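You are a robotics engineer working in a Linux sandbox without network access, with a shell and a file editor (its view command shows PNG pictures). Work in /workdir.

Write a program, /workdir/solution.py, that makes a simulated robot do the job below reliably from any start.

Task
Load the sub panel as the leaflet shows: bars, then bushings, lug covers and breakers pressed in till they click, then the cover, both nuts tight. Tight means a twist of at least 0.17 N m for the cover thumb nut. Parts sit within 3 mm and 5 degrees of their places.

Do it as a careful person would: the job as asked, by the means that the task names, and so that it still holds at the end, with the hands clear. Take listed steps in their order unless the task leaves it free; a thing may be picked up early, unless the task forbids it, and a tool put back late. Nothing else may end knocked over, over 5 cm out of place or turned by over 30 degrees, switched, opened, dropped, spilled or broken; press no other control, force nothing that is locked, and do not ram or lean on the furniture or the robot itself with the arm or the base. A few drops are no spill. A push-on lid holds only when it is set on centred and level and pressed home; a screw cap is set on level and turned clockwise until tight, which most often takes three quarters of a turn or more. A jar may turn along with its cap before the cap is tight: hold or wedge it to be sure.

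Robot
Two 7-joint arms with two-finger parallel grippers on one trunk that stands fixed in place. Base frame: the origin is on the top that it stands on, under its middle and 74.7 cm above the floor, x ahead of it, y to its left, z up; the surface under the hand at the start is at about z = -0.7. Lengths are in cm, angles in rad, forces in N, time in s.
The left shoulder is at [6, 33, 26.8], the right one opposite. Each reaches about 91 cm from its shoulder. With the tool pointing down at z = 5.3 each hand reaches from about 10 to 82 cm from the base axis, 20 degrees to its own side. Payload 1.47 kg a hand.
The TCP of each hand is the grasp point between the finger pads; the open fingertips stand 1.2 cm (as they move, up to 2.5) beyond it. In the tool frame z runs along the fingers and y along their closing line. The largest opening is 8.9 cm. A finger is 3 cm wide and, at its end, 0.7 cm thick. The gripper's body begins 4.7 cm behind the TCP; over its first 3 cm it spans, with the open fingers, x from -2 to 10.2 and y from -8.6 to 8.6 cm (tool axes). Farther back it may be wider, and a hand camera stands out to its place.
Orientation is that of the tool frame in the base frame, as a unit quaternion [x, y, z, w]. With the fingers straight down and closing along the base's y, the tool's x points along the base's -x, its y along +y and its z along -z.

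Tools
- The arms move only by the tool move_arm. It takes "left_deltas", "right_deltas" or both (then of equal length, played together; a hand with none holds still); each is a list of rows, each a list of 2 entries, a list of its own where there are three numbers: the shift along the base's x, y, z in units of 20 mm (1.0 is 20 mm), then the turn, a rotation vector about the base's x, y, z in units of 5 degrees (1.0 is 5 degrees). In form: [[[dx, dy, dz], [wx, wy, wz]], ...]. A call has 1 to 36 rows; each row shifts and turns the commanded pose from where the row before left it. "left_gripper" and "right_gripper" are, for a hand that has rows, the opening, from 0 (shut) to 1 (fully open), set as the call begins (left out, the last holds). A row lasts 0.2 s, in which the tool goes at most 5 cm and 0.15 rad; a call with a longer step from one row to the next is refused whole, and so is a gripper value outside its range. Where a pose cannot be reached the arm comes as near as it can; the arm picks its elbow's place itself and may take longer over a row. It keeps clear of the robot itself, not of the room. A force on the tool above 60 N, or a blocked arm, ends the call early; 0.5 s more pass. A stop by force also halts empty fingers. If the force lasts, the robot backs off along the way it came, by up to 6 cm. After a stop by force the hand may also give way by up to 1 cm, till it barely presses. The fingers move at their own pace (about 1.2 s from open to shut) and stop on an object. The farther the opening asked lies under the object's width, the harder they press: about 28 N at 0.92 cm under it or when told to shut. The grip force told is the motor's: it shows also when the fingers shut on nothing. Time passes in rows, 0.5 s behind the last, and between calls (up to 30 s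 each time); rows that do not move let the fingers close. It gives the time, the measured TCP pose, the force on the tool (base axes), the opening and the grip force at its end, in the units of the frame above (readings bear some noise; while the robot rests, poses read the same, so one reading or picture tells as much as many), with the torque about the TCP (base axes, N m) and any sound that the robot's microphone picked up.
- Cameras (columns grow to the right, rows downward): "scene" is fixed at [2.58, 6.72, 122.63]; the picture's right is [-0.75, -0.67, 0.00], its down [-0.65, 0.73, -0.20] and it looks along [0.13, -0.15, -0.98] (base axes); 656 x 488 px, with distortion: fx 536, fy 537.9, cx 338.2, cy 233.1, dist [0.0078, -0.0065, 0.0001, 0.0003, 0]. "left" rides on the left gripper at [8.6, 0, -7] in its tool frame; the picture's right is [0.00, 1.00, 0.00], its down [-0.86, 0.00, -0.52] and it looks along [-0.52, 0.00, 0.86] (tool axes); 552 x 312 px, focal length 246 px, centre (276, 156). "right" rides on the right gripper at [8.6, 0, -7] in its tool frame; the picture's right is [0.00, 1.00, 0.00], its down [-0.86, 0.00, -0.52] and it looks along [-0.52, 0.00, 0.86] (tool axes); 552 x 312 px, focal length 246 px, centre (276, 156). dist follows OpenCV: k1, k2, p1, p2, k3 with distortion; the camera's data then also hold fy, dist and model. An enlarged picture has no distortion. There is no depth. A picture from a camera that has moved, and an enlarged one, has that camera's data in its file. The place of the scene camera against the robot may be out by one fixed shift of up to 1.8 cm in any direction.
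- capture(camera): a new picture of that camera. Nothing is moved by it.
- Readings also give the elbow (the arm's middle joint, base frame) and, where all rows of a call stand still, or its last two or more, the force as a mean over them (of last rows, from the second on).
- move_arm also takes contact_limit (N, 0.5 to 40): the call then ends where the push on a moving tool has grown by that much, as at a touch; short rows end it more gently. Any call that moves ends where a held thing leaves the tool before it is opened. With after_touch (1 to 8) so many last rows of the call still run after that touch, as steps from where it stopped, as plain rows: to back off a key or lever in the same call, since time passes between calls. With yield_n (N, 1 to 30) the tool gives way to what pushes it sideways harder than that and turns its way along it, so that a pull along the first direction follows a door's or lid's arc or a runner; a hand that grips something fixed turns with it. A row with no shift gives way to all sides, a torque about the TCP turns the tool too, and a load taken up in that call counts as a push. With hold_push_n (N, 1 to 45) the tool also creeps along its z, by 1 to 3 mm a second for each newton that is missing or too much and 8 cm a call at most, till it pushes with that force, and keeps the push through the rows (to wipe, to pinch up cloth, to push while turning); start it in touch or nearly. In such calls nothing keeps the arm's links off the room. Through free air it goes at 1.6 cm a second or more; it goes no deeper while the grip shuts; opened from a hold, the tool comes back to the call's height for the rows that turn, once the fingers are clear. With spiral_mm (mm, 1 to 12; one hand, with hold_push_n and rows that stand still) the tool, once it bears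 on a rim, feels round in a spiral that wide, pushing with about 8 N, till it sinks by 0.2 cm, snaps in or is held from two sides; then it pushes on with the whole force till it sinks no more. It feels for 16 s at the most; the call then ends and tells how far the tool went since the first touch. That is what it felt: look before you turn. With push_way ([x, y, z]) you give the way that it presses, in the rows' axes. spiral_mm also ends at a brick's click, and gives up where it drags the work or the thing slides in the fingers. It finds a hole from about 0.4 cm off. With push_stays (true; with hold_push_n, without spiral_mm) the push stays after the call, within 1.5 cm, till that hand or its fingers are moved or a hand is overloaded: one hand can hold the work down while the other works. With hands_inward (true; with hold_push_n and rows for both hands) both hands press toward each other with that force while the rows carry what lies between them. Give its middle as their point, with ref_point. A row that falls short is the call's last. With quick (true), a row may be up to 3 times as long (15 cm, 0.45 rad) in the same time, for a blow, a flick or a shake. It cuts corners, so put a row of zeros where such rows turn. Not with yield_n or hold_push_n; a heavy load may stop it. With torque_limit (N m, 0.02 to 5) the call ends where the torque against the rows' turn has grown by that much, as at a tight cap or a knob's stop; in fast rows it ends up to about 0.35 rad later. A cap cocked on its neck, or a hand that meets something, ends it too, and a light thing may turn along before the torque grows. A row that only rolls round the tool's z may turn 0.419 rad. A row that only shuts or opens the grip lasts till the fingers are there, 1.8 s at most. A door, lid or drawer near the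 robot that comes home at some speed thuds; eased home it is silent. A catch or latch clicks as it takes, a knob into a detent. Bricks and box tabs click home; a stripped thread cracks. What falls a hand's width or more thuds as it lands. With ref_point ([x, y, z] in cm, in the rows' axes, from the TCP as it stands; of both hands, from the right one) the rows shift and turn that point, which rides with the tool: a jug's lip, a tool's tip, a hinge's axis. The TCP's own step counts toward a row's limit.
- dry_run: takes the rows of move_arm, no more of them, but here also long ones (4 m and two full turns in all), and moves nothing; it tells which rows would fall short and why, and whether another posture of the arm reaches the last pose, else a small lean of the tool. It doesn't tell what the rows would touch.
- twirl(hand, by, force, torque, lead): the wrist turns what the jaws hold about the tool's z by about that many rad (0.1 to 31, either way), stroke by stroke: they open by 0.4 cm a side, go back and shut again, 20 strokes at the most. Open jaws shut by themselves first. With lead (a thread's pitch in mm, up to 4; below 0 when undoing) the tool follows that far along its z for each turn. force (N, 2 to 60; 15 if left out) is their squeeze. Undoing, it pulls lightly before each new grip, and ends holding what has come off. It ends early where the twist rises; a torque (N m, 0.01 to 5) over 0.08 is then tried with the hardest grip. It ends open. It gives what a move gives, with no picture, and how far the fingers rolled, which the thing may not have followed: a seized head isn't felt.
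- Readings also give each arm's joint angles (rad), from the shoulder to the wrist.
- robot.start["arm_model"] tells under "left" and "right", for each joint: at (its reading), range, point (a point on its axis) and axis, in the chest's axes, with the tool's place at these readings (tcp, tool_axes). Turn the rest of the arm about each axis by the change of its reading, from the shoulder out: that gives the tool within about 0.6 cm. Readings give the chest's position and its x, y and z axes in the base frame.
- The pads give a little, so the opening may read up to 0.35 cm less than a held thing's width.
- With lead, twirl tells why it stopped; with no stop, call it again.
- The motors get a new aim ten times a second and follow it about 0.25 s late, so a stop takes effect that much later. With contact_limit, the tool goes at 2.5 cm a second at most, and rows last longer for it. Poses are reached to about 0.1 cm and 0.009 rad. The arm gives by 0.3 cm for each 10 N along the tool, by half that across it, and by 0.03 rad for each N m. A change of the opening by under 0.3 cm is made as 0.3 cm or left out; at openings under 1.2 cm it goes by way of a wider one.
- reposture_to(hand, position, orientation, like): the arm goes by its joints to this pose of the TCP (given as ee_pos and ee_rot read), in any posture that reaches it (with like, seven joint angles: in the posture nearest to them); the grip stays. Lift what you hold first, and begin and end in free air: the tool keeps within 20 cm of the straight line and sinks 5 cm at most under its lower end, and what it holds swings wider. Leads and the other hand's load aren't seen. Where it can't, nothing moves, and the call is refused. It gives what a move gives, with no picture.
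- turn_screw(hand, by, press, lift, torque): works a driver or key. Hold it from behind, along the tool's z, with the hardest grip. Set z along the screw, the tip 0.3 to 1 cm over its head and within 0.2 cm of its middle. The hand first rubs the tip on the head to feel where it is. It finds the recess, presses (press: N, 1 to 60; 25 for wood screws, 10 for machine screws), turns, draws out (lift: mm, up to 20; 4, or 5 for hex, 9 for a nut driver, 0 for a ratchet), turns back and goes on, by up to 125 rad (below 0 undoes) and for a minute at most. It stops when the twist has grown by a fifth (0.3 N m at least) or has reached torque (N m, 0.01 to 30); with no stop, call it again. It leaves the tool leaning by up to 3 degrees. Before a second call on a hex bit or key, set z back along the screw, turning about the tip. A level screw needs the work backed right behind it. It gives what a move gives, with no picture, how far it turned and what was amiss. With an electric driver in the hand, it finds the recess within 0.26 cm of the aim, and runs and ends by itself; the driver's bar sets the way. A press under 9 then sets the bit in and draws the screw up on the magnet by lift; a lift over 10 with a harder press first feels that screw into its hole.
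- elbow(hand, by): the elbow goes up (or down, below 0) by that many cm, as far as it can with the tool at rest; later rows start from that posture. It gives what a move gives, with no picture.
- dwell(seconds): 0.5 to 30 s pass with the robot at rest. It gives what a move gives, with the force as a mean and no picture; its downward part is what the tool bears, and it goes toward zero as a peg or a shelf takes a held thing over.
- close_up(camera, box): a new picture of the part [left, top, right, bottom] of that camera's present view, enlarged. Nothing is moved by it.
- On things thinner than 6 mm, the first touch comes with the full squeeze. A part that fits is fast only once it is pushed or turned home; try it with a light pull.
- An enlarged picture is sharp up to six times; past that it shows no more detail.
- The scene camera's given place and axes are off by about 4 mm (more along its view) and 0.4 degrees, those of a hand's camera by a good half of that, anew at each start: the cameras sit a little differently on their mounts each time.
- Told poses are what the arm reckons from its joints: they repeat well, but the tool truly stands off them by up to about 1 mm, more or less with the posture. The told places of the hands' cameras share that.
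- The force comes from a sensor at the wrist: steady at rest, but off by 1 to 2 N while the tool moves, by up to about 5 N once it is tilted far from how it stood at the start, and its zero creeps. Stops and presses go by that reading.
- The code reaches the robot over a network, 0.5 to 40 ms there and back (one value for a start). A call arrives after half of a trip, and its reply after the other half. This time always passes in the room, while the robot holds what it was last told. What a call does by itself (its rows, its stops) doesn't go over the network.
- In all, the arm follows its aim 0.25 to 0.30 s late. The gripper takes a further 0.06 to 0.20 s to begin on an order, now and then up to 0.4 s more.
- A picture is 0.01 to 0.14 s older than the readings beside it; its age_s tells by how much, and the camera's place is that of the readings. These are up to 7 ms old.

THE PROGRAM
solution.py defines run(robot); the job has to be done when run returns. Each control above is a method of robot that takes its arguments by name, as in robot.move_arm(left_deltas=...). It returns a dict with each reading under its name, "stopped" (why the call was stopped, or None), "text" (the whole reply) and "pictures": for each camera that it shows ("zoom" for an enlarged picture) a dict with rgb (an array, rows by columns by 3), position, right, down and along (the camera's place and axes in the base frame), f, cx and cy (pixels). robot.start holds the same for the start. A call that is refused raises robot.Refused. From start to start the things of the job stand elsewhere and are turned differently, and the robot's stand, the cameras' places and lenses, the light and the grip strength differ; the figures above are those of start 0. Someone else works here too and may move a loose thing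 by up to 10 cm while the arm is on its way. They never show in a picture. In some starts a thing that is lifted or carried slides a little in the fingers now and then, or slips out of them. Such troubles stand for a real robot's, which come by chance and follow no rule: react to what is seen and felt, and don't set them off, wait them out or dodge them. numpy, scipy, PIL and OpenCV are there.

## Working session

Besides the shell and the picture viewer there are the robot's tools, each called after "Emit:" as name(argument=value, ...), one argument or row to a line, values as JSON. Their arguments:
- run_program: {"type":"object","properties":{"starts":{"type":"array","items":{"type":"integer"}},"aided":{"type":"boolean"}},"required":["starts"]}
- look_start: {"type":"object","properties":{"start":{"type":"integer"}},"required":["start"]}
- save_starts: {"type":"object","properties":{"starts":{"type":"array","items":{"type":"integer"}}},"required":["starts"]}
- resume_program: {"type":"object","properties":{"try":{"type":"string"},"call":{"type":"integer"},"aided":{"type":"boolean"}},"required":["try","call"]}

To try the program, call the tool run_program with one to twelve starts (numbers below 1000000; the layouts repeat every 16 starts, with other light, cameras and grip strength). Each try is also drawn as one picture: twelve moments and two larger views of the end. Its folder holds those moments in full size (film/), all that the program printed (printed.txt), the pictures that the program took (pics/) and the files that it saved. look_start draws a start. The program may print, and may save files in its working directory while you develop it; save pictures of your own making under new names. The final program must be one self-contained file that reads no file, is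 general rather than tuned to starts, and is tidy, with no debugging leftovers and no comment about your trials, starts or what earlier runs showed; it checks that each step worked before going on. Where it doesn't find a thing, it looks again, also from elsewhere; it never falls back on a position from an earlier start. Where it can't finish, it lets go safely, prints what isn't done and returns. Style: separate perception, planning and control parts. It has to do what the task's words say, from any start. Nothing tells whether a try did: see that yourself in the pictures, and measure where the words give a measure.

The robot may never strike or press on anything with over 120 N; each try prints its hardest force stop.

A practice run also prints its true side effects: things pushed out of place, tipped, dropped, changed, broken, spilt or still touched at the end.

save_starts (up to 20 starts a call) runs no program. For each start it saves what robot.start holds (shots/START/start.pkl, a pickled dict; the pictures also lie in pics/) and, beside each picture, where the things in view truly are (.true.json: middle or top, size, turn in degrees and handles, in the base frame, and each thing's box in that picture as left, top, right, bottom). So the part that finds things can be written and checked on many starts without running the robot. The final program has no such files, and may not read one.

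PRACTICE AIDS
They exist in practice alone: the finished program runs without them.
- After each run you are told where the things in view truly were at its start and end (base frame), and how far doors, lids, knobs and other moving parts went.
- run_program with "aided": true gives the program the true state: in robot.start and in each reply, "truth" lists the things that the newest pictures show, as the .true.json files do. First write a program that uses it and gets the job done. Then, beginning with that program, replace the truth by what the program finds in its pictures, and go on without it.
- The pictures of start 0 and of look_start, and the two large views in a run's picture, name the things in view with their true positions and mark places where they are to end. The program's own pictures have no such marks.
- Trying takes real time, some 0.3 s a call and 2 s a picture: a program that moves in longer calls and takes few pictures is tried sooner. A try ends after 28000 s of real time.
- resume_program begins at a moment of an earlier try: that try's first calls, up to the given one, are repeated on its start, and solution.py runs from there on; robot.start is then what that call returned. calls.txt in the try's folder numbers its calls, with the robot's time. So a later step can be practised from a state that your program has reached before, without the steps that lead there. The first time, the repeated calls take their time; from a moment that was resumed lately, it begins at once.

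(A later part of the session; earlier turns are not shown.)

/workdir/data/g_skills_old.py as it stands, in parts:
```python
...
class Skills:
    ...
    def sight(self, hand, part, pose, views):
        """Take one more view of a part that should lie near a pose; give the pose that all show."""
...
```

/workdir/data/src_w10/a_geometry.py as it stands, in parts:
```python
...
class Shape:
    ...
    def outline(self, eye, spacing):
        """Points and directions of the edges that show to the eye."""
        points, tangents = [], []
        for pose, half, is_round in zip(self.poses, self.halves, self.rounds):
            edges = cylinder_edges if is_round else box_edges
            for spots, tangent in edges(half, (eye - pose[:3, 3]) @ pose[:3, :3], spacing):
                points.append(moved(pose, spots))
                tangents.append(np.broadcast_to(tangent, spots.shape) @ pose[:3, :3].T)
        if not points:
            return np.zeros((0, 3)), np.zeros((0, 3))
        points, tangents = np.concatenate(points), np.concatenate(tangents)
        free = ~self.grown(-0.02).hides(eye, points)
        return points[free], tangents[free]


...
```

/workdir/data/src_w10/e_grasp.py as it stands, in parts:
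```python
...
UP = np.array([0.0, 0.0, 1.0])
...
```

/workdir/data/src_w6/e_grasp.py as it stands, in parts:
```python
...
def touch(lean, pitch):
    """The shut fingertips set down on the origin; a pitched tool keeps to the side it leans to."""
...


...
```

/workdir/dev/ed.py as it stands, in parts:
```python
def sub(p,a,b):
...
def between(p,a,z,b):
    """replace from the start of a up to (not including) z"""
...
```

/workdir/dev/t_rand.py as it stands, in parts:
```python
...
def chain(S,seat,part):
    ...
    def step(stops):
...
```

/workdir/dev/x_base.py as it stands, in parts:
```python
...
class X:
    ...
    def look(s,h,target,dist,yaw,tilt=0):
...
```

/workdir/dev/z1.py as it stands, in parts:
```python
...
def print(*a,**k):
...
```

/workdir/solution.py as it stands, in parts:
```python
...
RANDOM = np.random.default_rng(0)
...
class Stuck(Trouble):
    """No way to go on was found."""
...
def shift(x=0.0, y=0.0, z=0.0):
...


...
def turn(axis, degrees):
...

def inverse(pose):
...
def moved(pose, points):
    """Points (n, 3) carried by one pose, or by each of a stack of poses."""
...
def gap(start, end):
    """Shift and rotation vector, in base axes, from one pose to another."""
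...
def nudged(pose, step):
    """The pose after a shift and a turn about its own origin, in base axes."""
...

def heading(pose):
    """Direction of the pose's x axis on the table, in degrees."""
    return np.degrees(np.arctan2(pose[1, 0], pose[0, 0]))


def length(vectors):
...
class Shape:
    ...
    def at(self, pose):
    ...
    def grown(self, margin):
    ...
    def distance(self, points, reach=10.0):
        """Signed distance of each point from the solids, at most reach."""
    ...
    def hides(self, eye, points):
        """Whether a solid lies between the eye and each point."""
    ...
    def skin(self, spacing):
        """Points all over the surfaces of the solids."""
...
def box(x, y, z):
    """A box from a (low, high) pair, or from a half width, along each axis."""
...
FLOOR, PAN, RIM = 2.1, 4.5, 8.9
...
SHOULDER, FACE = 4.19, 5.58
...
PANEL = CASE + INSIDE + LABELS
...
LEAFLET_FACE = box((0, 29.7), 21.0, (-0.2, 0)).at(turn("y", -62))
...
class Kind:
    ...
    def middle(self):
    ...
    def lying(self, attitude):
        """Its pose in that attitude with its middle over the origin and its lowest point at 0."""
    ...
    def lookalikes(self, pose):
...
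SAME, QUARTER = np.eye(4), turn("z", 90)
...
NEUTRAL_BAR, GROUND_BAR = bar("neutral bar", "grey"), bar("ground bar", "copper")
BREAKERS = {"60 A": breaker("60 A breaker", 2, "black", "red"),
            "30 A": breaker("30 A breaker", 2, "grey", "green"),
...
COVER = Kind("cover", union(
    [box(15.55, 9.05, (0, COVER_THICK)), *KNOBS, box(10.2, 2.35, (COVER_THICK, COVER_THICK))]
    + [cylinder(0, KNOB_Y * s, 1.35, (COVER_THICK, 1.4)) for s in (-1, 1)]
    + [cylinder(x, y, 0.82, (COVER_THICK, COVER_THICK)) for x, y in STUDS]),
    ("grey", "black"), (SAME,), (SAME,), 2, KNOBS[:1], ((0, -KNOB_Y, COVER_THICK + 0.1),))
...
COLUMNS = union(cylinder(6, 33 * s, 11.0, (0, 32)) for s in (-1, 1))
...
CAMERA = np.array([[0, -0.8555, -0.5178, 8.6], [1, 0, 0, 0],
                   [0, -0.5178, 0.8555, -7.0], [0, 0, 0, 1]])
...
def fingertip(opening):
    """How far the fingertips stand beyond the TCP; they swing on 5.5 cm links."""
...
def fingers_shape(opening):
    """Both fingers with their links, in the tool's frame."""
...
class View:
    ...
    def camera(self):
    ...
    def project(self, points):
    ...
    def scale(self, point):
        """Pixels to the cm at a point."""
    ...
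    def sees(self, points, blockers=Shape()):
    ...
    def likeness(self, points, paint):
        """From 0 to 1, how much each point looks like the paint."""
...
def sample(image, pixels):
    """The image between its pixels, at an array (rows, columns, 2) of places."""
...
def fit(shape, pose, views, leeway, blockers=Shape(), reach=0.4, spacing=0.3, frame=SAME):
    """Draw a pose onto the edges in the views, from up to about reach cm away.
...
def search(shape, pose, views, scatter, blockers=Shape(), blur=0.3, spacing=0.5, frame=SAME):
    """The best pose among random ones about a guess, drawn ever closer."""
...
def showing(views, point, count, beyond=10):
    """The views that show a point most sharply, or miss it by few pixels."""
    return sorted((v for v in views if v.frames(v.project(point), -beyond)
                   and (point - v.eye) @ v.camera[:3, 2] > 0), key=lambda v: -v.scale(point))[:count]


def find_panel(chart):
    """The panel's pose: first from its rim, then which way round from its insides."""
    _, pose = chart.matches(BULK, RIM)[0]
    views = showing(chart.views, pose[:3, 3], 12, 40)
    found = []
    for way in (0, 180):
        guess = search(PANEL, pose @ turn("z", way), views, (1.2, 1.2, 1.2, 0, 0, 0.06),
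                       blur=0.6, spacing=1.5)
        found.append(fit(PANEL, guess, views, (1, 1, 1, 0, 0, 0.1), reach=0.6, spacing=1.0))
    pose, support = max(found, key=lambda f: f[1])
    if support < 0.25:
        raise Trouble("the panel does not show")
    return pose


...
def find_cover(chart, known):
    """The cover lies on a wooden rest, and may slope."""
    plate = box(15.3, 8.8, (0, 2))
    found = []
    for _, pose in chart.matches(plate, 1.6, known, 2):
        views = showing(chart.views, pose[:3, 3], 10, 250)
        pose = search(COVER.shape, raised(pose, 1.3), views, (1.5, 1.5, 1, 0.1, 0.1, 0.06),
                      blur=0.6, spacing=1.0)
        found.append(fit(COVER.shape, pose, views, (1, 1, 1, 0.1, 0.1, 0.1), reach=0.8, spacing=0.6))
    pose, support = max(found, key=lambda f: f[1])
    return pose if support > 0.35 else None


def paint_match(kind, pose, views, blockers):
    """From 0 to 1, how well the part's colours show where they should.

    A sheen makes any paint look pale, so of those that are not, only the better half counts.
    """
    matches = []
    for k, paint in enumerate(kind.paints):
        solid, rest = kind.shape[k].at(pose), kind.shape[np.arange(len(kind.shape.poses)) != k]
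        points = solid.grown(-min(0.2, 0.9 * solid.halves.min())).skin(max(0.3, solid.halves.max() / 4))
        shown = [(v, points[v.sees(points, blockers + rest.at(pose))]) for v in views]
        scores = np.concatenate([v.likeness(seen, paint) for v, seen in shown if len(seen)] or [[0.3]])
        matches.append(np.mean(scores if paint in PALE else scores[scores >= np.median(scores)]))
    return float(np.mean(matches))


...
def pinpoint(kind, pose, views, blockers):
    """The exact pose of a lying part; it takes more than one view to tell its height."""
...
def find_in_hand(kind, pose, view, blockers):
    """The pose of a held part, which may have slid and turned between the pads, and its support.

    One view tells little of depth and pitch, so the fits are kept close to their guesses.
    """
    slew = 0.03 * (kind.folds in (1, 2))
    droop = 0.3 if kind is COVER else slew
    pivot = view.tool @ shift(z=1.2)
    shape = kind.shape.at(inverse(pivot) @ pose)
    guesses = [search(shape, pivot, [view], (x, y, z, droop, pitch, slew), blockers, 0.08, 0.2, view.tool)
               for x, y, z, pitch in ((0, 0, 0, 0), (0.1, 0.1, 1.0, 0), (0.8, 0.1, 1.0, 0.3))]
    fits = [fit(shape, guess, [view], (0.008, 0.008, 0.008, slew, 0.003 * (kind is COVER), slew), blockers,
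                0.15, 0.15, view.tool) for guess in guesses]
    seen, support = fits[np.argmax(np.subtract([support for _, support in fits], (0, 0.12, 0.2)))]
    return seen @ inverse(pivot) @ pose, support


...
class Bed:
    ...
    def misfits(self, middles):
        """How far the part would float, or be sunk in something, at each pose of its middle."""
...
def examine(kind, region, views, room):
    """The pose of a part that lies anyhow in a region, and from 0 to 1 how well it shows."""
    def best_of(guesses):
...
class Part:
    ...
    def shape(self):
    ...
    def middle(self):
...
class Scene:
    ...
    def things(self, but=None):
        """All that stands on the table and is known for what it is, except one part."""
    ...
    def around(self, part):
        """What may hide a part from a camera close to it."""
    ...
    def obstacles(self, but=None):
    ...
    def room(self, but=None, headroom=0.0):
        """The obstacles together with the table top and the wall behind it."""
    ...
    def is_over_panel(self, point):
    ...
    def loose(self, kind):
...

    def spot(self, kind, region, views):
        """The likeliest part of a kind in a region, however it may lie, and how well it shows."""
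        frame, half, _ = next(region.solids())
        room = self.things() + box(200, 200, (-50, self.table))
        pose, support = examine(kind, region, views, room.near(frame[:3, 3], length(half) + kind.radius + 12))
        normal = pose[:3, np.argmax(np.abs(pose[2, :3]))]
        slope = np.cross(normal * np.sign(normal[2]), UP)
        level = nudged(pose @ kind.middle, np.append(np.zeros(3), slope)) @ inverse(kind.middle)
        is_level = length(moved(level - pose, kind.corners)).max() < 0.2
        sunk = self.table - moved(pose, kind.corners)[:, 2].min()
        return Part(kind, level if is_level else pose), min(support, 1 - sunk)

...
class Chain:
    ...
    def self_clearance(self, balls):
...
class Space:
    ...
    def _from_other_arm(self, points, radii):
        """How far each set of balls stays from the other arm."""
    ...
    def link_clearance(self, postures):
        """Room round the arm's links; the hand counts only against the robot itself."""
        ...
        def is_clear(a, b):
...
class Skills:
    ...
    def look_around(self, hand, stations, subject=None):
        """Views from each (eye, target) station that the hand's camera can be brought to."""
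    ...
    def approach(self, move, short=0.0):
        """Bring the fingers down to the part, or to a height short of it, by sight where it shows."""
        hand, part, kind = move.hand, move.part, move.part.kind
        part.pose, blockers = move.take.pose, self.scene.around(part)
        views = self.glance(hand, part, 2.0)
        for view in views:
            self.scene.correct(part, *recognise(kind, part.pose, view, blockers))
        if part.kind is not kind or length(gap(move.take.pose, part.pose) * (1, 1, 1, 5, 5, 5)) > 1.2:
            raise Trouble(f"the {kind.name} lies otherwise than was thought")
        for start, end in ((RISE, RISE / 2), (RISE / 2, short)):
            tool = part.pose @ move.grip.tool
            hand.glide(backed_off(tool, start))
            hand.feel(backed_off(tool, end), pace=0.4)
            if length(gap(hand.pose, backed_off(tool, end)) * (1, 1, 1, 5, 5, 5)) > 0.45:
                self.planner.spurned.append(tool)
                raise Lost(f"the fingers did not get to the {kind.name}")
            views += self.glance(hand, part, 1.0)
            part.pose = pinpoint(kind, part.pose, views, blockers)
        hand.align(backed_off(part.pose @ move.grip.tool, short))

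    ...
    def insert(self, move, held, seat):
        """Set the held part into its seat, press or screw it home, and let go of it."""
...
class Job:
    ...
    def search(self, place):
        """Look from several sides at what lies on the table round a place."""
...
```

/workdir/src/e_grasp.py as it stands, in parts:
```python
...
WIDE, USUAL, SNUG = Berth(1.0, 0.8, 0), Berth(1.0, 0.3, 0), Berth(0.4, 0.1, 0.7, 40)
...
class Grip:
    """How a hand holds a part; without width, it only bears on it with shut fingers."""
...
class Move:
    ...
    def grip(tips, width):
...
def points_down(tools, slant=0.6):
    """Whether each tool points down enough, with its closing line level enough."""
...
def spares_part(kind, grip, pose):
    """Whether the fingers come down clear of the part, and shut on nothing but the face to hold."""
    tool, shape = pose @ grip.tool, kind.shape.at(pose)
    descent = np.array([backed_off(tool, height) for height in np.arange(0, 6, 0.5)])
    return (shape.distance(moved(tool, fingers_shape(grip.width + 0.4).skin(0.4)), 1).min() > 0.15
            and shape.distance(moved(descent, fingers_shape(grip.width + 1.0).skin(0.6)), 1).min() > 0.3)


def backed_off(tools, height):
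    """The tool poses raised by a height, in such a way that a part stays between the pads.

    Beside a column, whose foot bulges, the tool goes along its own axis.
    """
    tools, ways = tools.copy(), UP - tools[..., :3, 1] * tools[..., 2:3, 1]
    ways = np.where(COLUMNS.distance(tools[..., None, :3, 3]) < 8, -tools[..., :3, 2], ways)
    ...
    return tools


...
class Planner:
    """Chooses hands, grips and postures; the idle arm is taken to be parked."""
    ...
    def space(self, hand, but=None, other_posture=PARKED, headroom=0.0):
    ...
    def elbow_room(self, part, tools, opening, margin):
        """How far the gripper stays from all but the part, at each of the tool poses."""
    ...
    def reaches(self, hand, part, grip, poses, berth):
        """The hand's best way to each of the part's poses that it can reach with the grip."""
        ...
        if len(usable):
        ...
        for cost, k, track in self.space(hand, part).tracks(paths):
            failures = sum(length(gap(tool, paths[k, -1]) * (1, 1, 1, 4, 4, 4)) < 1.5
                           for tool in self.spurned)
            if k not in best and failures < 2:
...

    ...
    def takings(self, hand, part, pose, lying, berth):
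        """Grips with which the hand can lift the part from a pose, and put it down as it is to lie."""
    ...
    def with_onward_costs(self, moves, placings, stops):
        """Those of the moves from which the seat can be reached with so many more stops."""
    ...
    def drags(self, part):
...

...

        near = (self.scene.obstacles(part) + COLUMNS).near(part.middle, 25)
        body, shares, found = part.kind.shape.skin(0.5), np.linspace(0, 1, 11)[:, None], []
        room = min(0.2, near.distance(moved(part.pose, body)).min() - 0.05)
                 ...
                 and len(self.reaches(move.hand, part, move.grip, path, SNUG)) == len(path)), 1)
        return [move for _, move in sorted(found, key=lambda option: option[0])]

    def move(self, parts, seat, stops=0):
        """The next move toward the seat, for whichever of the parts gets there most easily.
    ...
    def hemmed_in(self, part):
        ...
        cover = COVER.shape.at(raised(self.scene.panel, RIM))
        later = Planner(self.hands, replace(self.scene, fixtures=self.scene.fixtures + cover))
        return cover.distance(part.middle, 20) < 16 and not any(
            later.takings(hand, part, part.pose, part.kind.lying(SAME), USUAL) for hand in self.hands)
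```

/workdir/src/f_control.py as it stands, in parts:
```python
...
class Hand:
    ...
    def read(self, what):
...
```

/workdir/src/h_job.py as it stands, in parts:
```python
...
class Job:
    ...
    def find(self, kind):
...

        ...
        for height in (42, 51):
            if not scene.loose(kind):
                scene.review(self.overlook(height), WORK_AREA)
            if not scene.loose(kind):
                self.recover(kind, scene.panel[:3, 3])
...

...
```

```bash
cd /workdir && cat src/*.py | awk 'length>100' | wc -l; awk 'length>104 {print FILENAME":"FNR": "$0}' src/*.py | sed 's/^src\///; s/_[a-z]*\.py//'; which black yapf autopep8 ruff flake8 pycodestyle
```

```text
77
c1:132:         return np.maximum(np.exp(-off ** 2 / 2), glare) * sample(self.clutter, self.project(points)[None])[0]
c2:199:                 if max(paint_match(kind, p, views, blockers) for p in kind.lookalikes(pose)[:2]) > least:
c2:222:     """The pose of the part that should lie close to a pose, and how like each kind of its size it looks."""
c2:228:     looks = {rival: paint_match(rival, seen, [view], blockers) for rival in KINDS if rival.size == kind.size}
c2:263:     guesses = [search(shape, pivot, [view], (x, y, z, droop, pitch, slew), blockers, 0.08, 0.2, view.tool)
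c2:265:     fits = [fit(shape, guess, [view], (0.008, 0.008, 0.008, slew, 0.003 * (kind is COVER), slew), blockers,
c3:16:         found.append((points[some], tangents[some], len(points) * length(np.cross(tangents[some], sight))))
c3:33:     edges = view.edge_field * (3 - 3.3 * cv2.GaussianBlur(slope, (0, 0), 3) / slope).clip(0, 1)[..., None]
c3:123:             sizes = RANDOM.normal(0, blur, (len(middles), 6)) * RANDOM.uniform(0.2, 1, (len(middles), 1))
c3:131:         if bed.misfits(middle[None])[0] < 0.7 and all(length(gap(twins, pose)).min() > 0.5 for pose in found):
c3:148:     pose, support = best_of([twin for pose, _ in best_of(guesses)[:2] for twin in kind.lookalikes(pose)])[0]
c9:12:     looks: dict = field(default_factory=dict)   # how like each kind it was, when last seen from close by
c9:108:         """Regions off the table into which a part may fall: thirds of the panel and of the loose cover."""
c9:109:         frames = [(self.panel, (FLOOR, RIM + 3))] + [(cover.pose, (-1, 4)) for cover in self.loose(COVER)]
c9:110:         return [box((x - 5, x + 5), 9, heights).at(frame) for frame, heights in frames for x in (-10, 0, 10)]
c9:116:         pose, support = examine(kind, region, views, room.near(frame[:3, 3], length(half) + kind.radius + 12))
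e:135:             lever = length((moved(frame @ facing, held).mean(0) - kind.middle[:3, 3]) @ frame[:3, [0, 2]])
e:166:         return [(grip(gives[a], 2 * wide), grip(gets[b], 2 * wide)) for a, b in ((0, 0), (0, 1), (1, 0))]
e:185:             and shape.distance(moved(descent, fingers_shape(grip.width + 1.0).skin(0.6)), 1).min() > 0.3)
e:252:         usable = np.flatnonzero(points_down(tools) & (length(tools[:, :3, 3] - hand.chain.shoulder) < 88))
e:295:             in_sight = [not case.hides((goal @ grip.tool @ CAMERA)[:3, 3], goal[None, :3, 3] + 0.5 * UP)[0]
e:353:         """By the number of the pose: cost and postures of a way along the tool to the part in the air."""
e:362:         """Pairs of reaches with which both hands hold the part in the air, low over open table first."""
e:380:         """For each hand, a move in which it passes the part to the other, which sets it down upright."""
e:406:         for attitude in sorted(kind.attitudes, key=lambda a: (-round(a[2, 2]), -a[2, :3] @ pose[2, :3])):
e:422:         poses = np.array([part.top @ turn("z", heading(self.scene.panel) + a) for a in range(0, 360, 10)])
e:450:             paths = ((k, nudged(part.top, shares * steps[k]) @ inverse(part.top) @ part.pose) for k in ends)
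f:152:         """Push down harder and harder while the tool is above a height; tell whether something clicked."""
f:156:             if self.rig.clicks > clicks or self.rig.reading["stopped"] or load > most or self.height < lowest:
f:244:         low, high = (np.clip(p, 0, (552, 312)) for p in (pixels.min(0) - border, pixels.max(0) + border))
h:52:                 stations = [self.skills.look_around(hand, [(eye + (height - 9) * UP, panel[:3, 3] + 4 * UP)])
h:78:             eyes = [frame[:3, 3] + height * UP + frame[:3, :2] @ (x, y) * far for far in (aside, aside / 3)]
h:96:         """Spots where a part of the kind has newly shown, then those of unknown things, nearest first."""
h:122:         """The part of a kind that lies at a spot, or None. What shows off to one side gets a second look."""
h:143:         """The loose parts of a kind that may be taken next; one that has fallen into the panel comes first.
h:155:         return [part for part in scene.loose(kind) if scene.is_over_panel(part.middle)] or scene.loose(kind)
h:158:         """Plan a move toward the seat. If there seems to be none, look again, and at last trust to touch."""which: no black in (/usr/local/sbin:/usr/local/bin:/usr/sbin:/usr/bin:/sbin:/bin)
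which: no yapf in (/usr/local/sbin:/usr/local/bin:/usr/sbin:/usr/bin:/sbin:/bin)
which: no autopep8 in (/usr/local/sbin:/usr/local/bin:/usr/sbin:/usr/bin:/sbin:/bin)
which: no ruff in (/usr/local/sbin:/usr/local/bin:/usr/sbin:/usr/bin:/sbin:/bin)
which: no flake8 in (/usr/local/sbin:/usr/local/bin:/usr/sbin:/usr/bin:/sbin:/bin)
which: no pycodestyle in (/usr/local/sbin:/usr/local/bin:/usr/sbin:/usr/bin:/sbin:/bin)
```

```bash
cd /workdir && cp -r src data/src_w13b && cat > dev/reflow.py <<'E'
import tokenize,io,glob,ast,sys
W=100
def once(src,skip):
    L=src.split('\n'); toks=list(tokenize.generate_tokens(io.StringIO(src).readline)); stack=[]; cand={}
    for a,t in zip([None]+toks,toks):
        r,c=t.start
        if stack and a and a.end[0]==r and len(L[r-1])>W and t.type not in(tokenize.NL,tokenize.COMMENT):
            rank={'for':0,'if':1,'or':1,'and':1,'else':2}.get(t.string, 2 if a.string==',' else 3 if t.string in '+-' and t.string and L[r-1][c+1]==' ' and L[r-1][c-1]==' ' else 4 if t.string in('*','@','/','&','<','>') and L[r-1][c+1]==' ' else None)
            if rank is not None:
                ind=stack[-1][1]+1
                if len(L[r-1][:c].rstrip())<=W and ind+len(L[r-1][c:])<=W: cand.setdefault(r,[]).append((len(stack),rank,-c,ind))
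        if t.string in '([{' and t.type==tokenize.OP: stack.append(t.start)
        if t.string in ')]}' and t.type==tokenize.OP: stack.pop()
        if t.type in(tokenize.NL,tokenize.NEWLINE) and r in cand:
            cand[r]=[x for x in cand[r] if not any(s[0]==r and s[1]>=-x[2] for s in stack)]
    for r in sorted(cand,reverse=True):
        if cand[r]:
            d,k,c,ind=min(cand[r]); l=L[r-1]; L[r-1]=l[:-c].rstrip()+'\n'+' '*ind+l[-c:]; print(L[r-1])
    return '\n'.join(L)
for f in sorted(glob.glob('/workdir/src/*.py')):
    s=open(f).read(); n=once(s,()); assert ast.dump(ast.parse(s))==ast.dump(ast.parse(n))
    if len(sys.argv)>1: open(f,'w').write(n)
    for l in n.split('\n'):
        if len(l)>W: print('!!',f[13:15],l)
E
python3 dev/reflow.py
```

```text
            edges, local = cylinder_edges if is_round else box_edges, (eye - pose[:3, 3]) @ pose[:3,
                                                                                                 :3]
    pose[..., :3, 3], pose[..., :3, :3] = step[...,
                                               :3], Rotation.from_rotvec(step[..., 3:]).as_matrix()
            "GFI": breaker("GFI breaker", 1, "white", "black",
                           box(0.45, (0.13, 0.69), (FACE, 5.75)))}
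                  + cylinder(x, -3.08, 0.69, (SHOULDER, SHOULDER))
                  for x in spread(side - 1.22, 3.0))
    fits = [fit(PANEL,
                search(PANEL, pose, views, (0.8, 0.8, 0.8, 0, 0, 0.015), blur=0.4, spacing=1.2),
    before, here, after, clear = (a[np.arange(len(best)), best]
                                  for a in (before, here, after, clear))
    clear = np.where((here >= before) & (here > after), here ** 2 / (here ** 2 + view.grain ** 2),
                     0)
        return np.maximum(np.exp(-off ** 2 / 2), glare) * sample(self.clutter,
                                                                 self.project(points)[None])[0]
    fits = [fit(shape, guess, [view], (0.008, 0.008, 0.008, slew, 0.003 * (kind is COVER), slew),
                blockers,
    guesses = [search(shape, pivot, [view], (x, y, z, droop, pitch, slew), blockers, 0.08, 0.2,
                      view.tool)
    looks = {rival: paint_match(rival, seen, [view], blockers)
             for rival in KINDS if rival.size == kind.size}
                if max(paint_match(kind, p, views, blockers)
                       for p in kind.lookalikes(pose)[:2]) > least:
        scores = np.concatenate([v.likeness(seen, paint) for v, seen in shown if len(seen)]
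                                or [[0.3]])
        points = solid.grown(-min(0.2, 0.9 * solid.halves.min())).skin(max(0.3,
                                                                           solid.halves.max() / 4))
        found.append(fit(COVER.shape, pose, views, (1, 1, 1, 0.1, 0.1, 0.1), reach=0.8,
                         spacing=0.6))
    found = [fit(LEAFLET_FACE, pose @ way, chart.views, (2, 2, 0, 0, 0, 0.1), reach=1.5,
                 spacing=1.0)
                   and (point - v.eye) @ v.camera[:3, 2] > 0),
                  key=lambda v: -v.scale(point))[:count]
!! c2     """The pose of the part that should lie close to a pose, and how like each kind of its size it looks."""
    pose, support = best_of([twin for pose, _ in best_of(guesses)[:2]
                             for twin in kind.lookalikes(pose)])[0]
        if bed.misfits(middle[None])[0] < 0.7 and all(length(gap(twins, pose)).min() > 0.5
                                                      for pose in found):
            sizes = RANDOM.normal(0, blur, (len(middles), 6)) * RANDOM.uniform(0.2, 1,
                                                                               (len(middles), 1))
        along = (found[..., 0] * (y * y - x * x) - found[..., 1] * 2 * x * y) / (x * x + y * y
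                                                                                 + 1e-9)
        cv2.circle(known, np.rint(pixel).astype(int).tolist(), width, (x * x - y * y, 2 * x * y),
                   -1)
    edges = view.edge_field * (3 - 3.3 * cv2.GaussianBlur(slope, (0, 0), 3)
                               / slope).clip(0, 1)[..., None]
        found.append((points[some], tangents[some],
                      len(points) * length(np.cross(tangents[some], sight))))
!! c3     """For each of the sights: points of the outline about the part's middle, directions, weights."""
        pose, support = examine(kind, region, views,
                                room.near(frame[:3, 3], length(half) + kind.radius + 12))
        return [box((x - 5, x + 5), 9, heights).at(frame) for frame, heights in frames
                for x in (-10, 0, 10)]
        frames = [(self.panel, (FLOOR, RIM + 3))] + [(cover.pose, (-1, 4))
                                                     for cover in self.loose(COVER)]
!! c9     looks: dict = field(default_factory=dict)   # how like each kind it was, when last seen from close by
!! c9         """Regions off the table into which a part may fall: thirds of the panel and of the loose cover."""
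                                  self._from_other_arm(balls, chain.radii + (chain.links < 7))
                                  - 0.5])
            later.takings(hand, part, part.pose, part.kind.lying(SAME), USUAL)
                                                                for hand in self.hands)
        for berth, count in (*itertools.product((USUAL, SNUG), range(stops, 3)), (USUAL, 3),
                             (SNUG, 3)):
                 and self.elbow_room(part, path @ move.grip.tool, 0, SNUG.margin).min()
                 > SNUG.margin
            paths = ((k, nudged(part.top, shares * steps[k]) @ inverse(part.top) @ part.pose)
                     for k in ends)
        poses = np.array([part.top @ turn("z", heading(self.scene.panel) + a)
                          for a in range(0, 360, 10)])
                useful = options if stops > 2 else self.with_onward_costs(options, placings,
                                                                          stops - 1)
        for attitude in sorted(kind.attitudes,
                               key=lambda a: (-round(a[2, 2]), -a[2, :3] @ pose[2, :3])):
                if self.space(taker, part,
                              offer.posture).link_clearance(accept.posture[None])[0] > 2.5:
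            for k in sorted(offers.keys() & accepts.keys(),
                            key=lambda k: offers[k][0] + accepts[k][0]):
        ways = np.array([turn("z", yaw) @ turn("x", tilt) @ turn("z", roll)
                         for yaw in range(0, 360, 30)
                options = ((grip, take)
                           for grip in grips[:3] + grips[3::len(grips) // berth.grips + 1]
            in_sight = [not case.hides((goal @ grip.tool @ CAMERA)[:3, 3],
                                       goal[None, :3, 3] + 0.5 * UP)[0]
        ways = np.array([turn("z", a)[:3, 0] for a in range(0, 360, 10)]) @ self.scene.panel[:3,
                                                                                             :3].T
                cost += 2 / (room[k] + 0.15) + 5 * (abs(paths[k, -1, 2, 1])
                                                    + failures) + 4 * hidden[k]
        usable = np.flatnonzero(points_down(tools)
                                & (length(tools[:, :3, 3] - hand.chain.shoulder) < 88))
            and shape.distance(moved(descent, fingers_shape(grip.width + 1.0).skin(0.6)), 1).min()
            > 0.3)
        return [(grip(gives[a], 2 * wide), grip(gets[b], 2 * wide))
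                for a, b in ((0, 0), (0, 1), (1, 0))]
            lever = length((moved(frame @ facing, held).mean(0) - kind.middle[:3, 3])
                           @ frame[:3, [0, 2]])
    grips = [Grip(shift(x, y, z) @ turn("y", 180 + lean) @ turn("z", roll)
                  @ shift(z=-fingertip(width)),
!! e_         """The shortest clear shift along the table after which the panel does not overhang the part."""
!! e_         """For each hand and grip, the best way into the seat that leaves it in the camera's sight."""
!! e_         """Grips with which the hand can lift the part from a pose, and put it down as it is to lie."""
!! e_         """By the number of the pose: cost and postures of a way along the tool to the part in the air."""
!! e_         """Pairs of reaches with which both hands hold the part in the air, low over open table first."""
!! e_         """For each hand, a move in which it passes the part to the other, which sets it down upright."""
!! e_         """Moves that draw the part by its top out of a tight place, toward the open; the hand may turn.
        low, high = (np.clip(p, 0, (552, 312))
                     for p in (pixels.min(0) - border, pixels.max(0) + border))
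                    "reposture_to", hand=self.name, position=pose[:3, 3].tolist(),
                                        like=end.tolist(),
        tries = (self.rig.call("twirl", hand=self.name, by=0.6, lead=10 * THREAD_PITCH,
                               torque=TIGHT)
!! f_         """Push down harder and harder while the tool is above a height; tell whether something clicked."""
!! f_             if self.rig.clicks > clicks or self.rig.reading["stopped"] or load > most or self.height < lowest:
        pose, support = find_in_hand(part.kind, pose, view,
                                     scene.things(part).near(pose[:3, 3], 20))
            held = inverse(hand.pose) @ pinpoint(part.kind, part.pose, views,
                                                 self.scene.around(part))
        if part.kind is not kind or length(gap(move.take.pose, part.pose)
                                           * (1, 1, 1, 5, 5, 5)) > 1.2:
!! g_         """Bring the fingers down to the part, or to a height short of it, by sight where it shows."""
!! g_         """Draw the gripped part out from under the panel if need be; tell whether it then came up."""
                    scene.strays = scene.strays[length(scene.strays.poses[:, :3, 3] - part.middle)
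                                                > 15]
        return [part for part in scene.loose(kind)
                if scene.is_over_panel(part.middle)] or scene.loose(kind)
        for hand in sorted(self.hands,
                           key=lambda h: abs(length((target - h.chain.shoulder)[:2]) - 35)):
            eyes = [frame[:3, 3] + height * UP + frame[:3, :2] @ (x, y) * far
                    for far in (aside, aside / 3)]
                stations = [self.skills.look_around(hand, [(eye + (height - 9) * UP,
                                                            panel[:3, 3] + 4 * UP)])
!! h_         """Spots where a part of the kind has newly shown, then those of unknown things, nearest first."""
!! h_         """The part of a kind that lies at a spot, or None. What shows off to one side gets a second look."""
!! h_         """The loose parts of a kind that may be taken next; one that has fallen into the panel comes first.
!! h_         """Plan a move toward the seat. If there seems to be none, look again, and at last trust to touch."""
```

```bash
cd /workdir && grep -n -B3 -A3 -e 'cylinder_edges if is_round' -e 'pose\[..., :3, 3\], pose' src/a_geometry.py; grep -n -B9 -A2 '_from_other_arm(balls' src/d_motion.py
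```

```text
54-def twist(step):
55-    """The pose of a shift step[:3] and a rotation vector step[3:], or a stack of such poses."""
56-    pose = np.tile(np.eye(4), (*step.shape[:-1], 1, 1))
57:    pose[..., :3, 3], pose[..., :3, :3] = step[..., :3], Rotation.from_rotvec(step[..., 3:]).as_matrix()
58-    return pose
59-
60-
--
198-        """Points and directions of the edges that show to the eye."""
199-        points, tangents = [], []
200-        for pose, half, is_round in zip(self.poses, self.halves, self.rounds):
201:            edges, local = cylinder_edges if is_round else box_edges, (eye - pose[:3, 3]) @ pose[:3, :3]
202-            if half[2] == 0 and local[2] < 0.25 * length(local):
203-                continue
204-            for spots, tangent in edges(half, local, spacing):
150-        return (apart.reshape(points.shape[:2]) - radii).min(1)
151-
152-    def link_clearance(self, postures):
153-        """Room round the arm's links; the hand counts only against the robot itself."""
154-        chain = self.chain
155-        balls = chain.balls(postures)
156-        links = (chain.links >= 2) & (chain.links < 7)
157-        room = (self.obstacles.distance(balls[:, links], 12) - chain.radii[links]).min(1)
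158-        return np.minimum.reduce([room, chain.self_clearance(balls) + 1.0,
159:                                  self._from_other_arm(balls, chain.radii + (chain.links < 7)) - 0.5])
160-
161-    def clearance(self, postures, cargo):
```

```bash
cd /workdir && cat > /tmp/e1.py <<'E'
import sys; sys.path.insert(0,'dev')
from ed import *
sub('a_','''    pose[..., :3, 3], pose[..., :3, :3] = step[..., :3], Rotation''','''    pose[..., :3, 3] = step[..., :3]
    pose[..., :3, :3] = Rotation''')
sub('a_','''edges, local = cylinder_edges if is_round else box_edges, (eye''','''edges = cylinder_edges if is_round else box_edges
            local = (eye''')
sub('d_','''        return np.minimum.reduce([room, chain.self_clearance(balls) + 1.0,
                                  self._from_other_arm(balls, chain.radii + (chain.links < 7)) - 0.5])''','''        apart = self._from_other_arm(balls, chain.radii + (chain.links < 7))
        return np.minimum.reduce([room, chain.self_clearance(balls) + 1.0, apart - 0.5])''')
sub('b_','''"black", box(0.45, (0.13, 0.69), (FACE, 5.75)))}''','''"black", TEST_BUTTON)}''')
sub('b_','''BREAKERS = {''','''TEST_BUTTON = box(0.45, (0.13, 0.69), (FACE, 5.75))
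BREAKERS = {''')
sub('c1','''    fits = [fit(PANEL, search(PANEL, pose, views, (0.8, 0.8, 0.8, 0, 0, 0.015), blur=0.4, spacing=1.2),
                views, (1, 1, 1, 0.1, 0.1, 0.1), spacing=0.8) for views in stations]
''','''    fits = []
    for views in stations:
        guess = search(PANEL, pose, views, (0.8, 0.8, 0.8, 0, 0, 0.015), blur=0.4, spacing=1.2)
        fits.append(fit(PANEL, guess, views, (1, 1, 1, 0.1, 0.1, 0.1), spacing=0.8))
''')
sub('c1','''    clear = np.where((here >= before) & (here > after), here''','''    peaks = (here >= before) & (here > after)
    clear = np.where(peaks, here''')
sub('c1','''        return np.maximum(np.exp(-off ** 2 / 2), glare) * sample(self.clutter, self.project(points)[None])[0]''','''        not_table = sample(self.clutter, self.project(points)[None])[0]
        return np.maximum(np.exp(-off ** 2 / 2), glare) * not_table''')
between('c2','    guesses = [search(shape, pivot','    seen, support = fits[np.argmax','''    leeway, fits = (0.008, 0.008, 0.008, slew, 0.003 * (kind is COVER), slew), []
    for x, y, z, pitch in ((0, 0, 0, 0), (0.1, 0.1, 1.0, 0), (0.8, 0.1, 1.0, 0.3)):
        scatter = (x, y, z, droop, pitch, slew)
        guess = search(shape, pivot, [view], scatter, blockers, 0.08, 0.2, view.tool)
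        fits.append(fit(shape, guess, [view], leeway, blockers, 0.15, 0.15, view.tool))
''')
sub('c2','''                if max(paint_match(kind, p, views, blockers) for p in kind.lookalikes(pose)[:2]) > least:''','''                twins = kind.lookalikes(pose)[:2]
                if max(paint_match(kind, twin, views, blockers) for twin in twins) > least:''')
sub('c2','''        shown = [(v, points[v.sees(points, blockers + rest.at(pose))]) for v in views]
        scores = np.concatenate([v.likeness(seen, paint) for v, seen in shown if len(seen)] or [[0.3]])''','''        shown = [(v, points[v.sees(points, blockers + rest.at(pose))]) for v in views]
        scores = np.concatenate([v.likeness(p, paint) for v, p in shown if len(p)] or [[0.3]])''')
sub('c2','''        points = solid.grown(-min(0.2, 0.9 * solid.halves.min())).skin(''','''        core = solid.grown(-min(0.2, 0.9 * solid.halves.min()))
        points = core.skin(''')
sub('c2','''    plate = box(15.3, 8.8, (0, 2))
''','''    plate, leeway = box(15.3, 8.8, (0, 2)), (1, 1, 1, 0.1, 0.1, 0.1)
''')
sub('c2','views, (1, 1, 1, 0.1, 0.1, 0.1), reach=0.8','views, leeway, reach=0.8')
sub('c2','''    found = [fit(LEAFLET_FACE, pose @ way, chart.views, (2, 2, 0, 0, 0, 0.1), reach''','''    leeway = (2, 2, 0, 0, 0, 0.1)
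    found = [fit(LEAFLET_FACE, pose @ way, chart.views, leeway, reach''')
between('c2','    return sorted((v for v in views if v.frames','\n\n\ndef find_panel','''    facing = [view for view in views if (point - view.eye) @ view.camera[:3, 2] > 0]
    framing = [view for view in facing if view.frames(view.project(point), -beyond)]
    return sorted(framing, key=lambda view: -view.scale(point))[:count]''')
sub('c2','The pose of the part that should lie close to a pose, and how like each kind of its size it looks.','The pose of the part that should lie near a pose, and how like each kind it looks.')
sub('c3','''    pose, support = best_of([twin for pose, _ in best_of(guesses)[:2] for twin in kind.lookalikes(pose)])[0]''','''    twins = [twin for pose, _ in best_of(guesses)[:2] for twin in kind.lookalikes(pose)]
    pose, support = best_of(twins)[0]''')
sub('c3','''        if bed.misfits(middle[None])[0] < 0.7 and all(length(gap(twins, pose)).min() > 0.5 for pose in found):''','''        is_new = all(length(gap(twins, pose)).min() > 0.5 for pose in found)
        if is_new and bed.misfits(middle[None])[0] < 0.7:''')
sub('c3','''            sizes = RANDOM.normal(0, blur, (len(middles), 6)) * RANDOM.uniform(0.2, 1, (len(middles), 1))''','''            sizes = RANDOM.normal(0, blur, (len(middles), 6))
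            sizes *= RANDOM.uniform(0.2, 1, (len(middles), 1))''')
sub('c3','''        along = (found[..., 0] * (y * y - x * x) - found[..., 1] * 2 * x * y) / (x * x + y * y + 1e-9)''','''        along = found[..., 0] * (y * y - x * x) - found[..., 1] * 2 * x * y
        along /= x * x + y * y + 1e-9''')
sub('c3','''        cv2.circle(known, np.rint(pixel).astype(int).tolist(), width, (x * x - y * y, 2 * x * y), -1)''','''        centre = np.rint(pixel).astype(int).tolist()
        cv2.circle(known, centre, width, (x * x - y * y, 2 * x * y), -1)''')
sub('c3','''    edges = view.edge_field * (3 - 3.3 * cv2.GaussianBlur(slope, (0, 0), 3) / slope).clip(0, 1)[..., None]''','''    sharpness = (3 - 3.3 * cv2.GaussianBlur(slope, (0, 0), 3) / slope).clip(0, 1)
    edges = view.edge_field * sharpness[..., None]''')
sub('c3','''        found.append((points[some], tangents[some], len(points) * length(np.cross(tangents[some], sight))))''','''        weights = len(points) * length(np.cross(tangents[some], sight))
        found.append((points[some], tangents[some], weights))''')
sub('c3',"For each of the sights: points of the outline about the part's middle, directions, weights.","For each sight: points of the outline about the part's middle, directions, weights.")
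sub('c9','''        pose, support = examine(kind, region, views, room.near(frame[:3, 3], length(half) + kind.radius + 12))''','''        near = room.near(frame[:3, 3], length(half) + kind.radius + 12)
        pose, support = examine(kind, region, views, near)''')
between('c9','        """Regions off the table','\n\n    def spot','''        """Regions off the table into which a part may fall: thirds of panel and loose cover."""
        frames = [(self.panel, (FLOOR, RIM + 3))]
        frames += [(cover.pose, (-1, 4)) for cover in self.loose(COVER)]
        return [box((x - 5, x + 5), 9, heights).at(frame)
                for frame, heights in frames for x in (-10, 0, 10)]''')
sub('c9','# how like each kind it was, when last seen from close by','# how like each kind it looked from close by')
between('e_','        later = Planner(','\n\n\n' if False else None,'''        later = Planner(self.hands, replace(self.scene, fixtures=self.scene.fixtures + cover))
        upright = part.kind.lying(SAME)
        return cover.distance(part.middle, 20) < 16 and not any(
            later.takings(hand, part, part.pose, upright, USUAL) for hand in self.hands)


''')
sub('e_','''        for berth, count in (*itertools.product((USUAL, SNUG), range(stops, 3)), (USUAL, 3), (SNUG, 3)):''','''        short_ways = itertools.product((USUAL, SNUG), range(stops, 3))
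        for berth, count in (*short_ways, (USUAL, 3), (SNUG, 3)):''')
between('e_','        near = (self.scene.obstacles(part) + COLUMNS).near(part.middle, 25)','        body, shares','''        def is_clear(move, path):
            tools = path @ move.grip.tool
            return (near.distance(moved(path, body), 1).min() > room
                    and self.elbow_room(part, tools, 0, SNUG.margin).min() > SNUG.margin
                    and len(self.reaches(move.hand, part, move.grip, path, SNUG)) == len(path))

        near = (self.scene.obstacles(part) + COLUMNS).near(part.middle, 25)
''')
between('e_','            paths = ((k, nudged','        return [move for _, move in sorted(found','''            paths = ((k, nudged(part.top, shares * steps[k]) @ inverse(part.top) @ part.pose)
                     for k in ends)
            options = ((k, replace(move, leave=replace(move.take, pose=path[-1])))
                       for k, path in paths if is_clear(move, path))
            found += itertools.islice(options, 1)
''')
sub('e_','''        poses = np.array([part.top @ turn("z", heading(self.scene.panel) + a) for a in range(0, 360, 10)])
        moves = []''','''        top = part.top @ turn("z", heading(self.scene.panel))
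        poses, moves = np.array([top @ turn("z", a) for a in range(0, 360, 10)]), []''')
sub('e_','''                useful = options if stops > 2 else self.with_onward_costs(options, placings, stops - 1)
                moves += itertools.islice(useful, 3)''','''                if stops <= 2:
                    options = self.with_onward_costs(options, placings, stops - 1)
                moves += itertools.islice(options, 3)''')
sub('e_','''        for attitude in sorted(kind.attitudes, key=lambda a: (-round(a[2, 2]), -a[2, :3] @ pose[2, :3])):''','''        attitudes = sorted(kind.attitudes, key=lambda a: (-round(a[2, 2]), -a[2, :3] @ pose[2, :3]))
        for attitude in attitudes:''')
sub('e_','''                if self.space(taker, part, offer.posture).link_clearance(''','''                space = self.space(taker, part, offer.posture)
                if space.link_clearance(''')
sub('e_','''            for k in sorted(offers.keys() & accepts.keys(), key=lambda k: offers[k][0] + accepts[k][0]):''','''            shared = offers.keys() & accepts.keys()
            for k in sorted(shared, key=lambda k: offers[k][0] + accepts[k][0]):''')
sub('e_','''turn("z", roll) for yaw in range(0, 360, 30)
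                         for tilt in (45, 90) for roll in range(0, 360, 90)])''','''turn("z", roll)
                         for yaw in range(0, 360, 30) for tilt in (45, 90)
                         for roll in range(0, 360, 90)])''')
sub('e_','''                options = ((grip, take) for grip in grips[:3] + grips[3::len(grips) // berth.grips + 1]''','''                some = grips[:3] + grips[3::len(grips) // berth.grips + 1]
                options = ((grip, take) for grip in some''')
sub('e_','''            in_sight = [not case.hides((goal @ grip.tool @ CAMERA)[:3, 3], goal[None, :3, 3] + 0.5 * UP)[0]
                        for goal in goals]''','''            eyes = (goals @ grip.tool @ CAMERA)[:, :3, 3]
            in_sight = [not case.hides(eye, goals[:1, :3, 3] + 0.5 * UP)[0] for eye in eyes]''')
sub('e_','''np.array([turn("z", a)[:3, 0] for a in range(0, 360, 10)]) @ self.scene.panel[:3, :3].T''','''np.array([(self.scene.panel @ turn("z", a))[:3, 0] for a in range(0, 360, 10)])''')
sub('e_','''                cost += 2 / (room[k] + 0.15) + 5 * (abs(paths[k, -1, 2, 1]) + failures) + 4 * hidden[k]
                cost += 2 * sum(''','''                cost += 2 / (room[k] + 0.15) + 5 * abs(paths[k, -1, 2, 1]) + 4 * hidden[k]
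                cost += 5 * failures + 2 * sum(''')
sub('e_','''        usable = np.flatnonzero(points_down(tools) & (length(tools[:, :3, 3] - hand.chain.shoulder) < 88))''','''        in_reach = length(tools[:, :3, 3] - hand.chain.shoulder) < 88
        usable = np.flatnonzero(points_down(tools) & in_reach)''')
between('e_','    return (shape.distance(moved(tool, fingers_shape','\n\n\ndef backed_off','''    shutting = moved(tool, fingers_shape(grip.width + 0.4).skin(0.4))
    coming = moved(descent, fingers_shape(grip.width + 1.0).skin(0.6))
    return shape.distance(shutting, 1).min() > 0.15 and shape.distance(coming, 1).min() > 0.3''')
sub('e_','''            lever = length((moved(frame @ facing, held).mean(0) - kind.middle[:3, 3]) @ frame[:3, [0, 2]])''','''            centre = moved(frame @ facing, held).mean(0)
            lever = length((centre - kind.middle[:3, 3]) @ frame[:3, [0, 2]])''')
sub('e_','''    grips = [Grip(shift(x, y, z) @ turn("y", 180 + lean) @ turn("z", roll) @ shift(z=-fingertip(width)),''','''    behind_tips = shift(z=-fingertip(width))
    grips = [Grip(shift(x, y, z) @ turn("y", 180 + lean) @ turn("z", roll) @ behind_tips,''')
for a,b in (("The shortest clear shift along the table after which the panel does not overhang the part.","The shortest clear shift along the table that gets the part out from under the panel."),
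 ("For each hand and grip, the best way into the seat that leaves it in the camera's sight.","For each hand and grip, the best way into the seat that keeps it in sight."),
 ("Grips with which the hand can lift the part from a pose, and put it down as it is to lie.","Grips with which the hand can lift the part from a pose, and lay it as it is to lie."),
 ("By the number of the pose: cost and postures of a way along the tool to the part in the air.","By the pose's number: cost and postures of a straight way to the part in the air."),
 ("Pairs of reaches with which both hands hold the part in the air, low over open table first.","Pairs of reaches with which both hands hold the part, low over open table first."),
 ("For each hand, a move in which it passes the part to the other, which sets it down upright.","For each hand, a move that passes the part to the other, to be set down upright."),
 ("Moves that draw the part by its top out of a tight place, toward the open; the hand may turn.","Moves that draw the part by its top out of a tight place; the hand may turn.")): sub('e_',a,b)
sub('f_','''        low, high = (np.clip(p, 0, (552, 312)) for p in (pixels.min(0) - border, pixels.max(0) + border))''','''        low, high = np.clip([pixels.min(0) - border, pixels.max(0) + border], 0, (552, 312))''')
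sub('f_','''                    "reposture_to", hand=self.name, position=pose[:3, 3].tolist(), like=end.tolist(),
                    orientation=Rotation.from_matrix(pose[:3, :3]).as_quat().tolist())["stopped"]''','''                    "reposture_to", hand=self.name, position=pose[:3, 3].tolist(),
                    orientation=Rotation.from_matrix(pose[:3, :3]).as_quat().tolist(),
                    like=end.tolist())["stopped"]''')
sub('f_','Push down harder and harder while the tool is above a height; tell whether something clicked.','Push ever harder while the tool is above a height; tell whether something clicked.')
sub('f_','''            if self.rig.clicks > clicks or self.rig.reading["stopped"] or load > most or self.height < lowest:''','''            at_limit = self.rig.reading["stopped"] or load > most or self.height < lowest
            if self.rig.clicks > clicks or at_limit:''')
sub('g_','''        pose, support = find_in_hand(part.kind, pose, view, scene.things(part).near(pose[:3, 3], 20))''','''        blockers = scene.things(part).near(pose[:3, 3], 20)
        pose, support = find_in_hand(part.kind, pose, view, blockers)''')
sub('g_','''            held = inverse(hand.pose) @ pinpoint(part.kind, part.pose, views, self.scene.around(part))''','''            seen = pinpoint(part.kind, part.pose, views, self.scene.around(part))
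            held = inverse(hand.pose) @ seen''')
sub('g_','''        if part.kind is not kind or length(gap(move.take.pose, part.pose) * (1, 1, 1, 5, 5, 5)) > 1.2:''','''        if part.kind is not kind or mismatch(move.take.pose, part.pose) > 1.2:''')
sub('g_','length(gap(hand.pose, backed_off(tool, end)) * (1, 1, 1, 5, 5, 5))','mismatch(hand.pose, backed_off(tool, end))')
sub('e_','''sum(length(gap(tool, paths[k, -1]) * (1, 1, 1, 4, 4, 4)) < 1.5
                           for tool in self.spurned)''','''sum(mismatch(tool, paths[k, -1], 4) < 1.5 for tool in self.spurned)''')
sub('a_','\ndef heading(','''
def mismatch(one, other, lever=5):
    """How unlike two poses are, in cm, where a turn counts by what it moves at a lever's end."""
    return length(gap(one, other) * (1, 1, 1, lever, lever, lever))


def heading(''')
sub('g_','Bring the fingers down to the part, or to a height short of it, by sight where it shows.','Bring the fingers down to the part, or to a height short of it, watching it.')
sub('g_','Draw the gripped part out from under the panel if need be; tell whether it then came up.','Draw the gripped part out from under the panel if need be; tell whether it came up.')
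sub('h_','''                    scene.strays = scene.strays[length(scene.strays.poses[:, :3, 3] - part.middle) > 15]''','''                    apart = length(scene.strays.poses[:, :3, 3] - part.middle)
                    scene.strays = scene.strays[apart > 15]''')
sub('h_','''        if not scene.loose(kind):
            raise Stuck(f"the {kind.name} was not found")
        return [part for part in scene.loose(kind) if scene.is_over_panel(part.middle)] or scene.loose(kind)''','''        parts = scene.loose(kind)
        if not parts:
            raise Stuck(f"the {kind.name} was not found")
        return [part for part in parts if scene.is_over_panel(part.middle)] or parts''')
sub('h_','''        for hand in sorted(self.hands, key=lambda h: abs(length((target - h.chain.shoulder)[:2]) - 35)):''','''        stretch = {hand: length((target - hand.chain.shoulder)[:2]) for hand in self.hands}
        for hand in sorted(self.hands, key=lambda hand: abs(stretch[hand] - 35)):''')
sub('h_','''            eyes = [frame[:3, 3] + height * UP + frame[:3, :2] @ (x, y) * far for far in (aside, aside / 3)]''','''            eyes = frame[:3, 3] + height * UP + np.outer((aside, aside / 3), frame[:3, :2] @ (x, y))''')
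sub('h_','''                stations = [self.skills.look_around(hand, [(eye + (height - 9) * UP, panel[:3, 3] + 4 * UP)])''','''                eyes, target = eyes + (height - 9) * UP, panel[:3, 3] + 4 * UP
                stations = [self.skills.look_around(hand, [(eye, target)])''')
for a,b in (("Spots where a part of the kind has newly shown, then those of unknown things, nearest first.","Spots where a part of the kind has newly shown, then those of the nearest strays."),
 ("The part of a kind that lies at a spot, or None. What shows off to one side gets a second look.","The part of a kind at a spot, or None. What shows off to one side gets a second look."),
 ("""The loose parts of a kind that may be taken next; one that has fallen into the panel comes first.

        If none is known, look all over.""","""The loose parts of a kind that may be taken next. If none is known, look all over.

        One that has fallen into the panel comes first, as it would be in the way of the others."""),
 ("Plan a move toward the seat. If there seems to be none, look again, and at last trust to touch.","Plan a move toward the seat. If none is found, look again, and at last trust to touch.")): sub('h_',a,b)
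E
python3 /tmp/e1.py && python3 dev/reflow.py w && dev/mk.sh && tail -c 200 src/e_grasp.py | cat -A | tail -4; awk 'length>100' solution.py | wc -l; cat dev/t_plan.py | head -30
```

```text
                  + cylinder(x, -3.08, 0.69, (SHOULDER, SHOULDER))
                  for x in spread(side - 1.22, 3.0))
    before, here, after, clear = (a[np.arange(len(best)), best]
                                  for a in (before, here, after, clear))
    looks = {rival: paint_match(rival, seen, [view], blockers)
             for rival in KINDS if rival.size == kind.size}
        return [(grip(gives[a], 2 * wide), grip(gets[b], 2 * wide))
                for a, b in ((0, 0), (0, 1), (1, 0))]
        tries = (self.rig.call("twirl", hand=self.name, by=0.6, lead=10 * THREAD_PITCH,
                               torque=TIGHT)
        return cover.distance(part.middle, 20) < 16 and not any($
            later.takings(hand, part, part.pose, upright, USUAL) for hand in self.hands)$
$
$
0
from lib import *
cal=load('/workdir/data/cal.pkl')
NAME={'neutral bar':'silver neutral bar','ground bar':'copper ground bar','60 A breaker':'black double breaker','30 A breaker':'gray double breaker','20 A breaker':'gray single breaker','15 A breaker':'black single breaker','GFI breaker':'white single breaker','bushing':'black cable bushing','lug cover':'yellow lug cover','thumb nut':'cover thumb nut','cover':'gray panel cover'}
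K={s.kind.name:s.kind for s in SEATS}
st0=load('/workdir/shots/0/start.pkl')
class R: start=st0
def scene_of(s):
    sc=load(f'/workdir/data/scene{s}.pkl'); P=sc['P']
    L=load(f'/workdir/data/survey{s}.pkl')
    tr=list({(t['name'],tuple(t['centre'])):t for p in L for t in p['st'].get('truth',[])}.values())
    S=Scene(P[2,3],box((-8,76),(P[1,3]-75,P[1,3]+75),500),P,LEAFLET.at(sc['L']))
    for t in tr:
        if t['name'] not in NAME.values(): continue
        k=K[[n for n in NAME if NAME[n]==t['name']][0]]
        c=[T for n,T in sc['parts'] if n==k.name and length((T@k.middle)[:2,3]-t['centre'][:2])<1.5]
        if c and (t['tilt']==90 or k is COVER): T=c[0]
        else: T=shift(*t['centre'][:2],P[2,3])@turn('z',heading(c[0]) if c else t['yaw'])@k.lying(ON_SIDE if t['tilt']==90 else SAME)
        S.parts.append(Part(k,T))
        if k is COVER: S.strays=box(14,7.5,(-3,-0.1)).at(T)
    return S
if __name__=='__main__':
  for s in map(int,sys.argv[1:]):
    S=scene_of(s); rig=Rig(R); pl=Planner(list(rig.hands.values()),S); out=[]; t0=time.time()
    for seat in SEATS:
        c=S.loose(seat.kind)
        if not c: out.append('?'); continue
        part=c[0]; txt=seat.kind.name[:3].replace(' ','')+':'
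        try:
            for i in range(4 if seat.kind is COVER else 0):
                ps=[p for p in S.loose(NUT) if pl.hemmed_in(p)]
```

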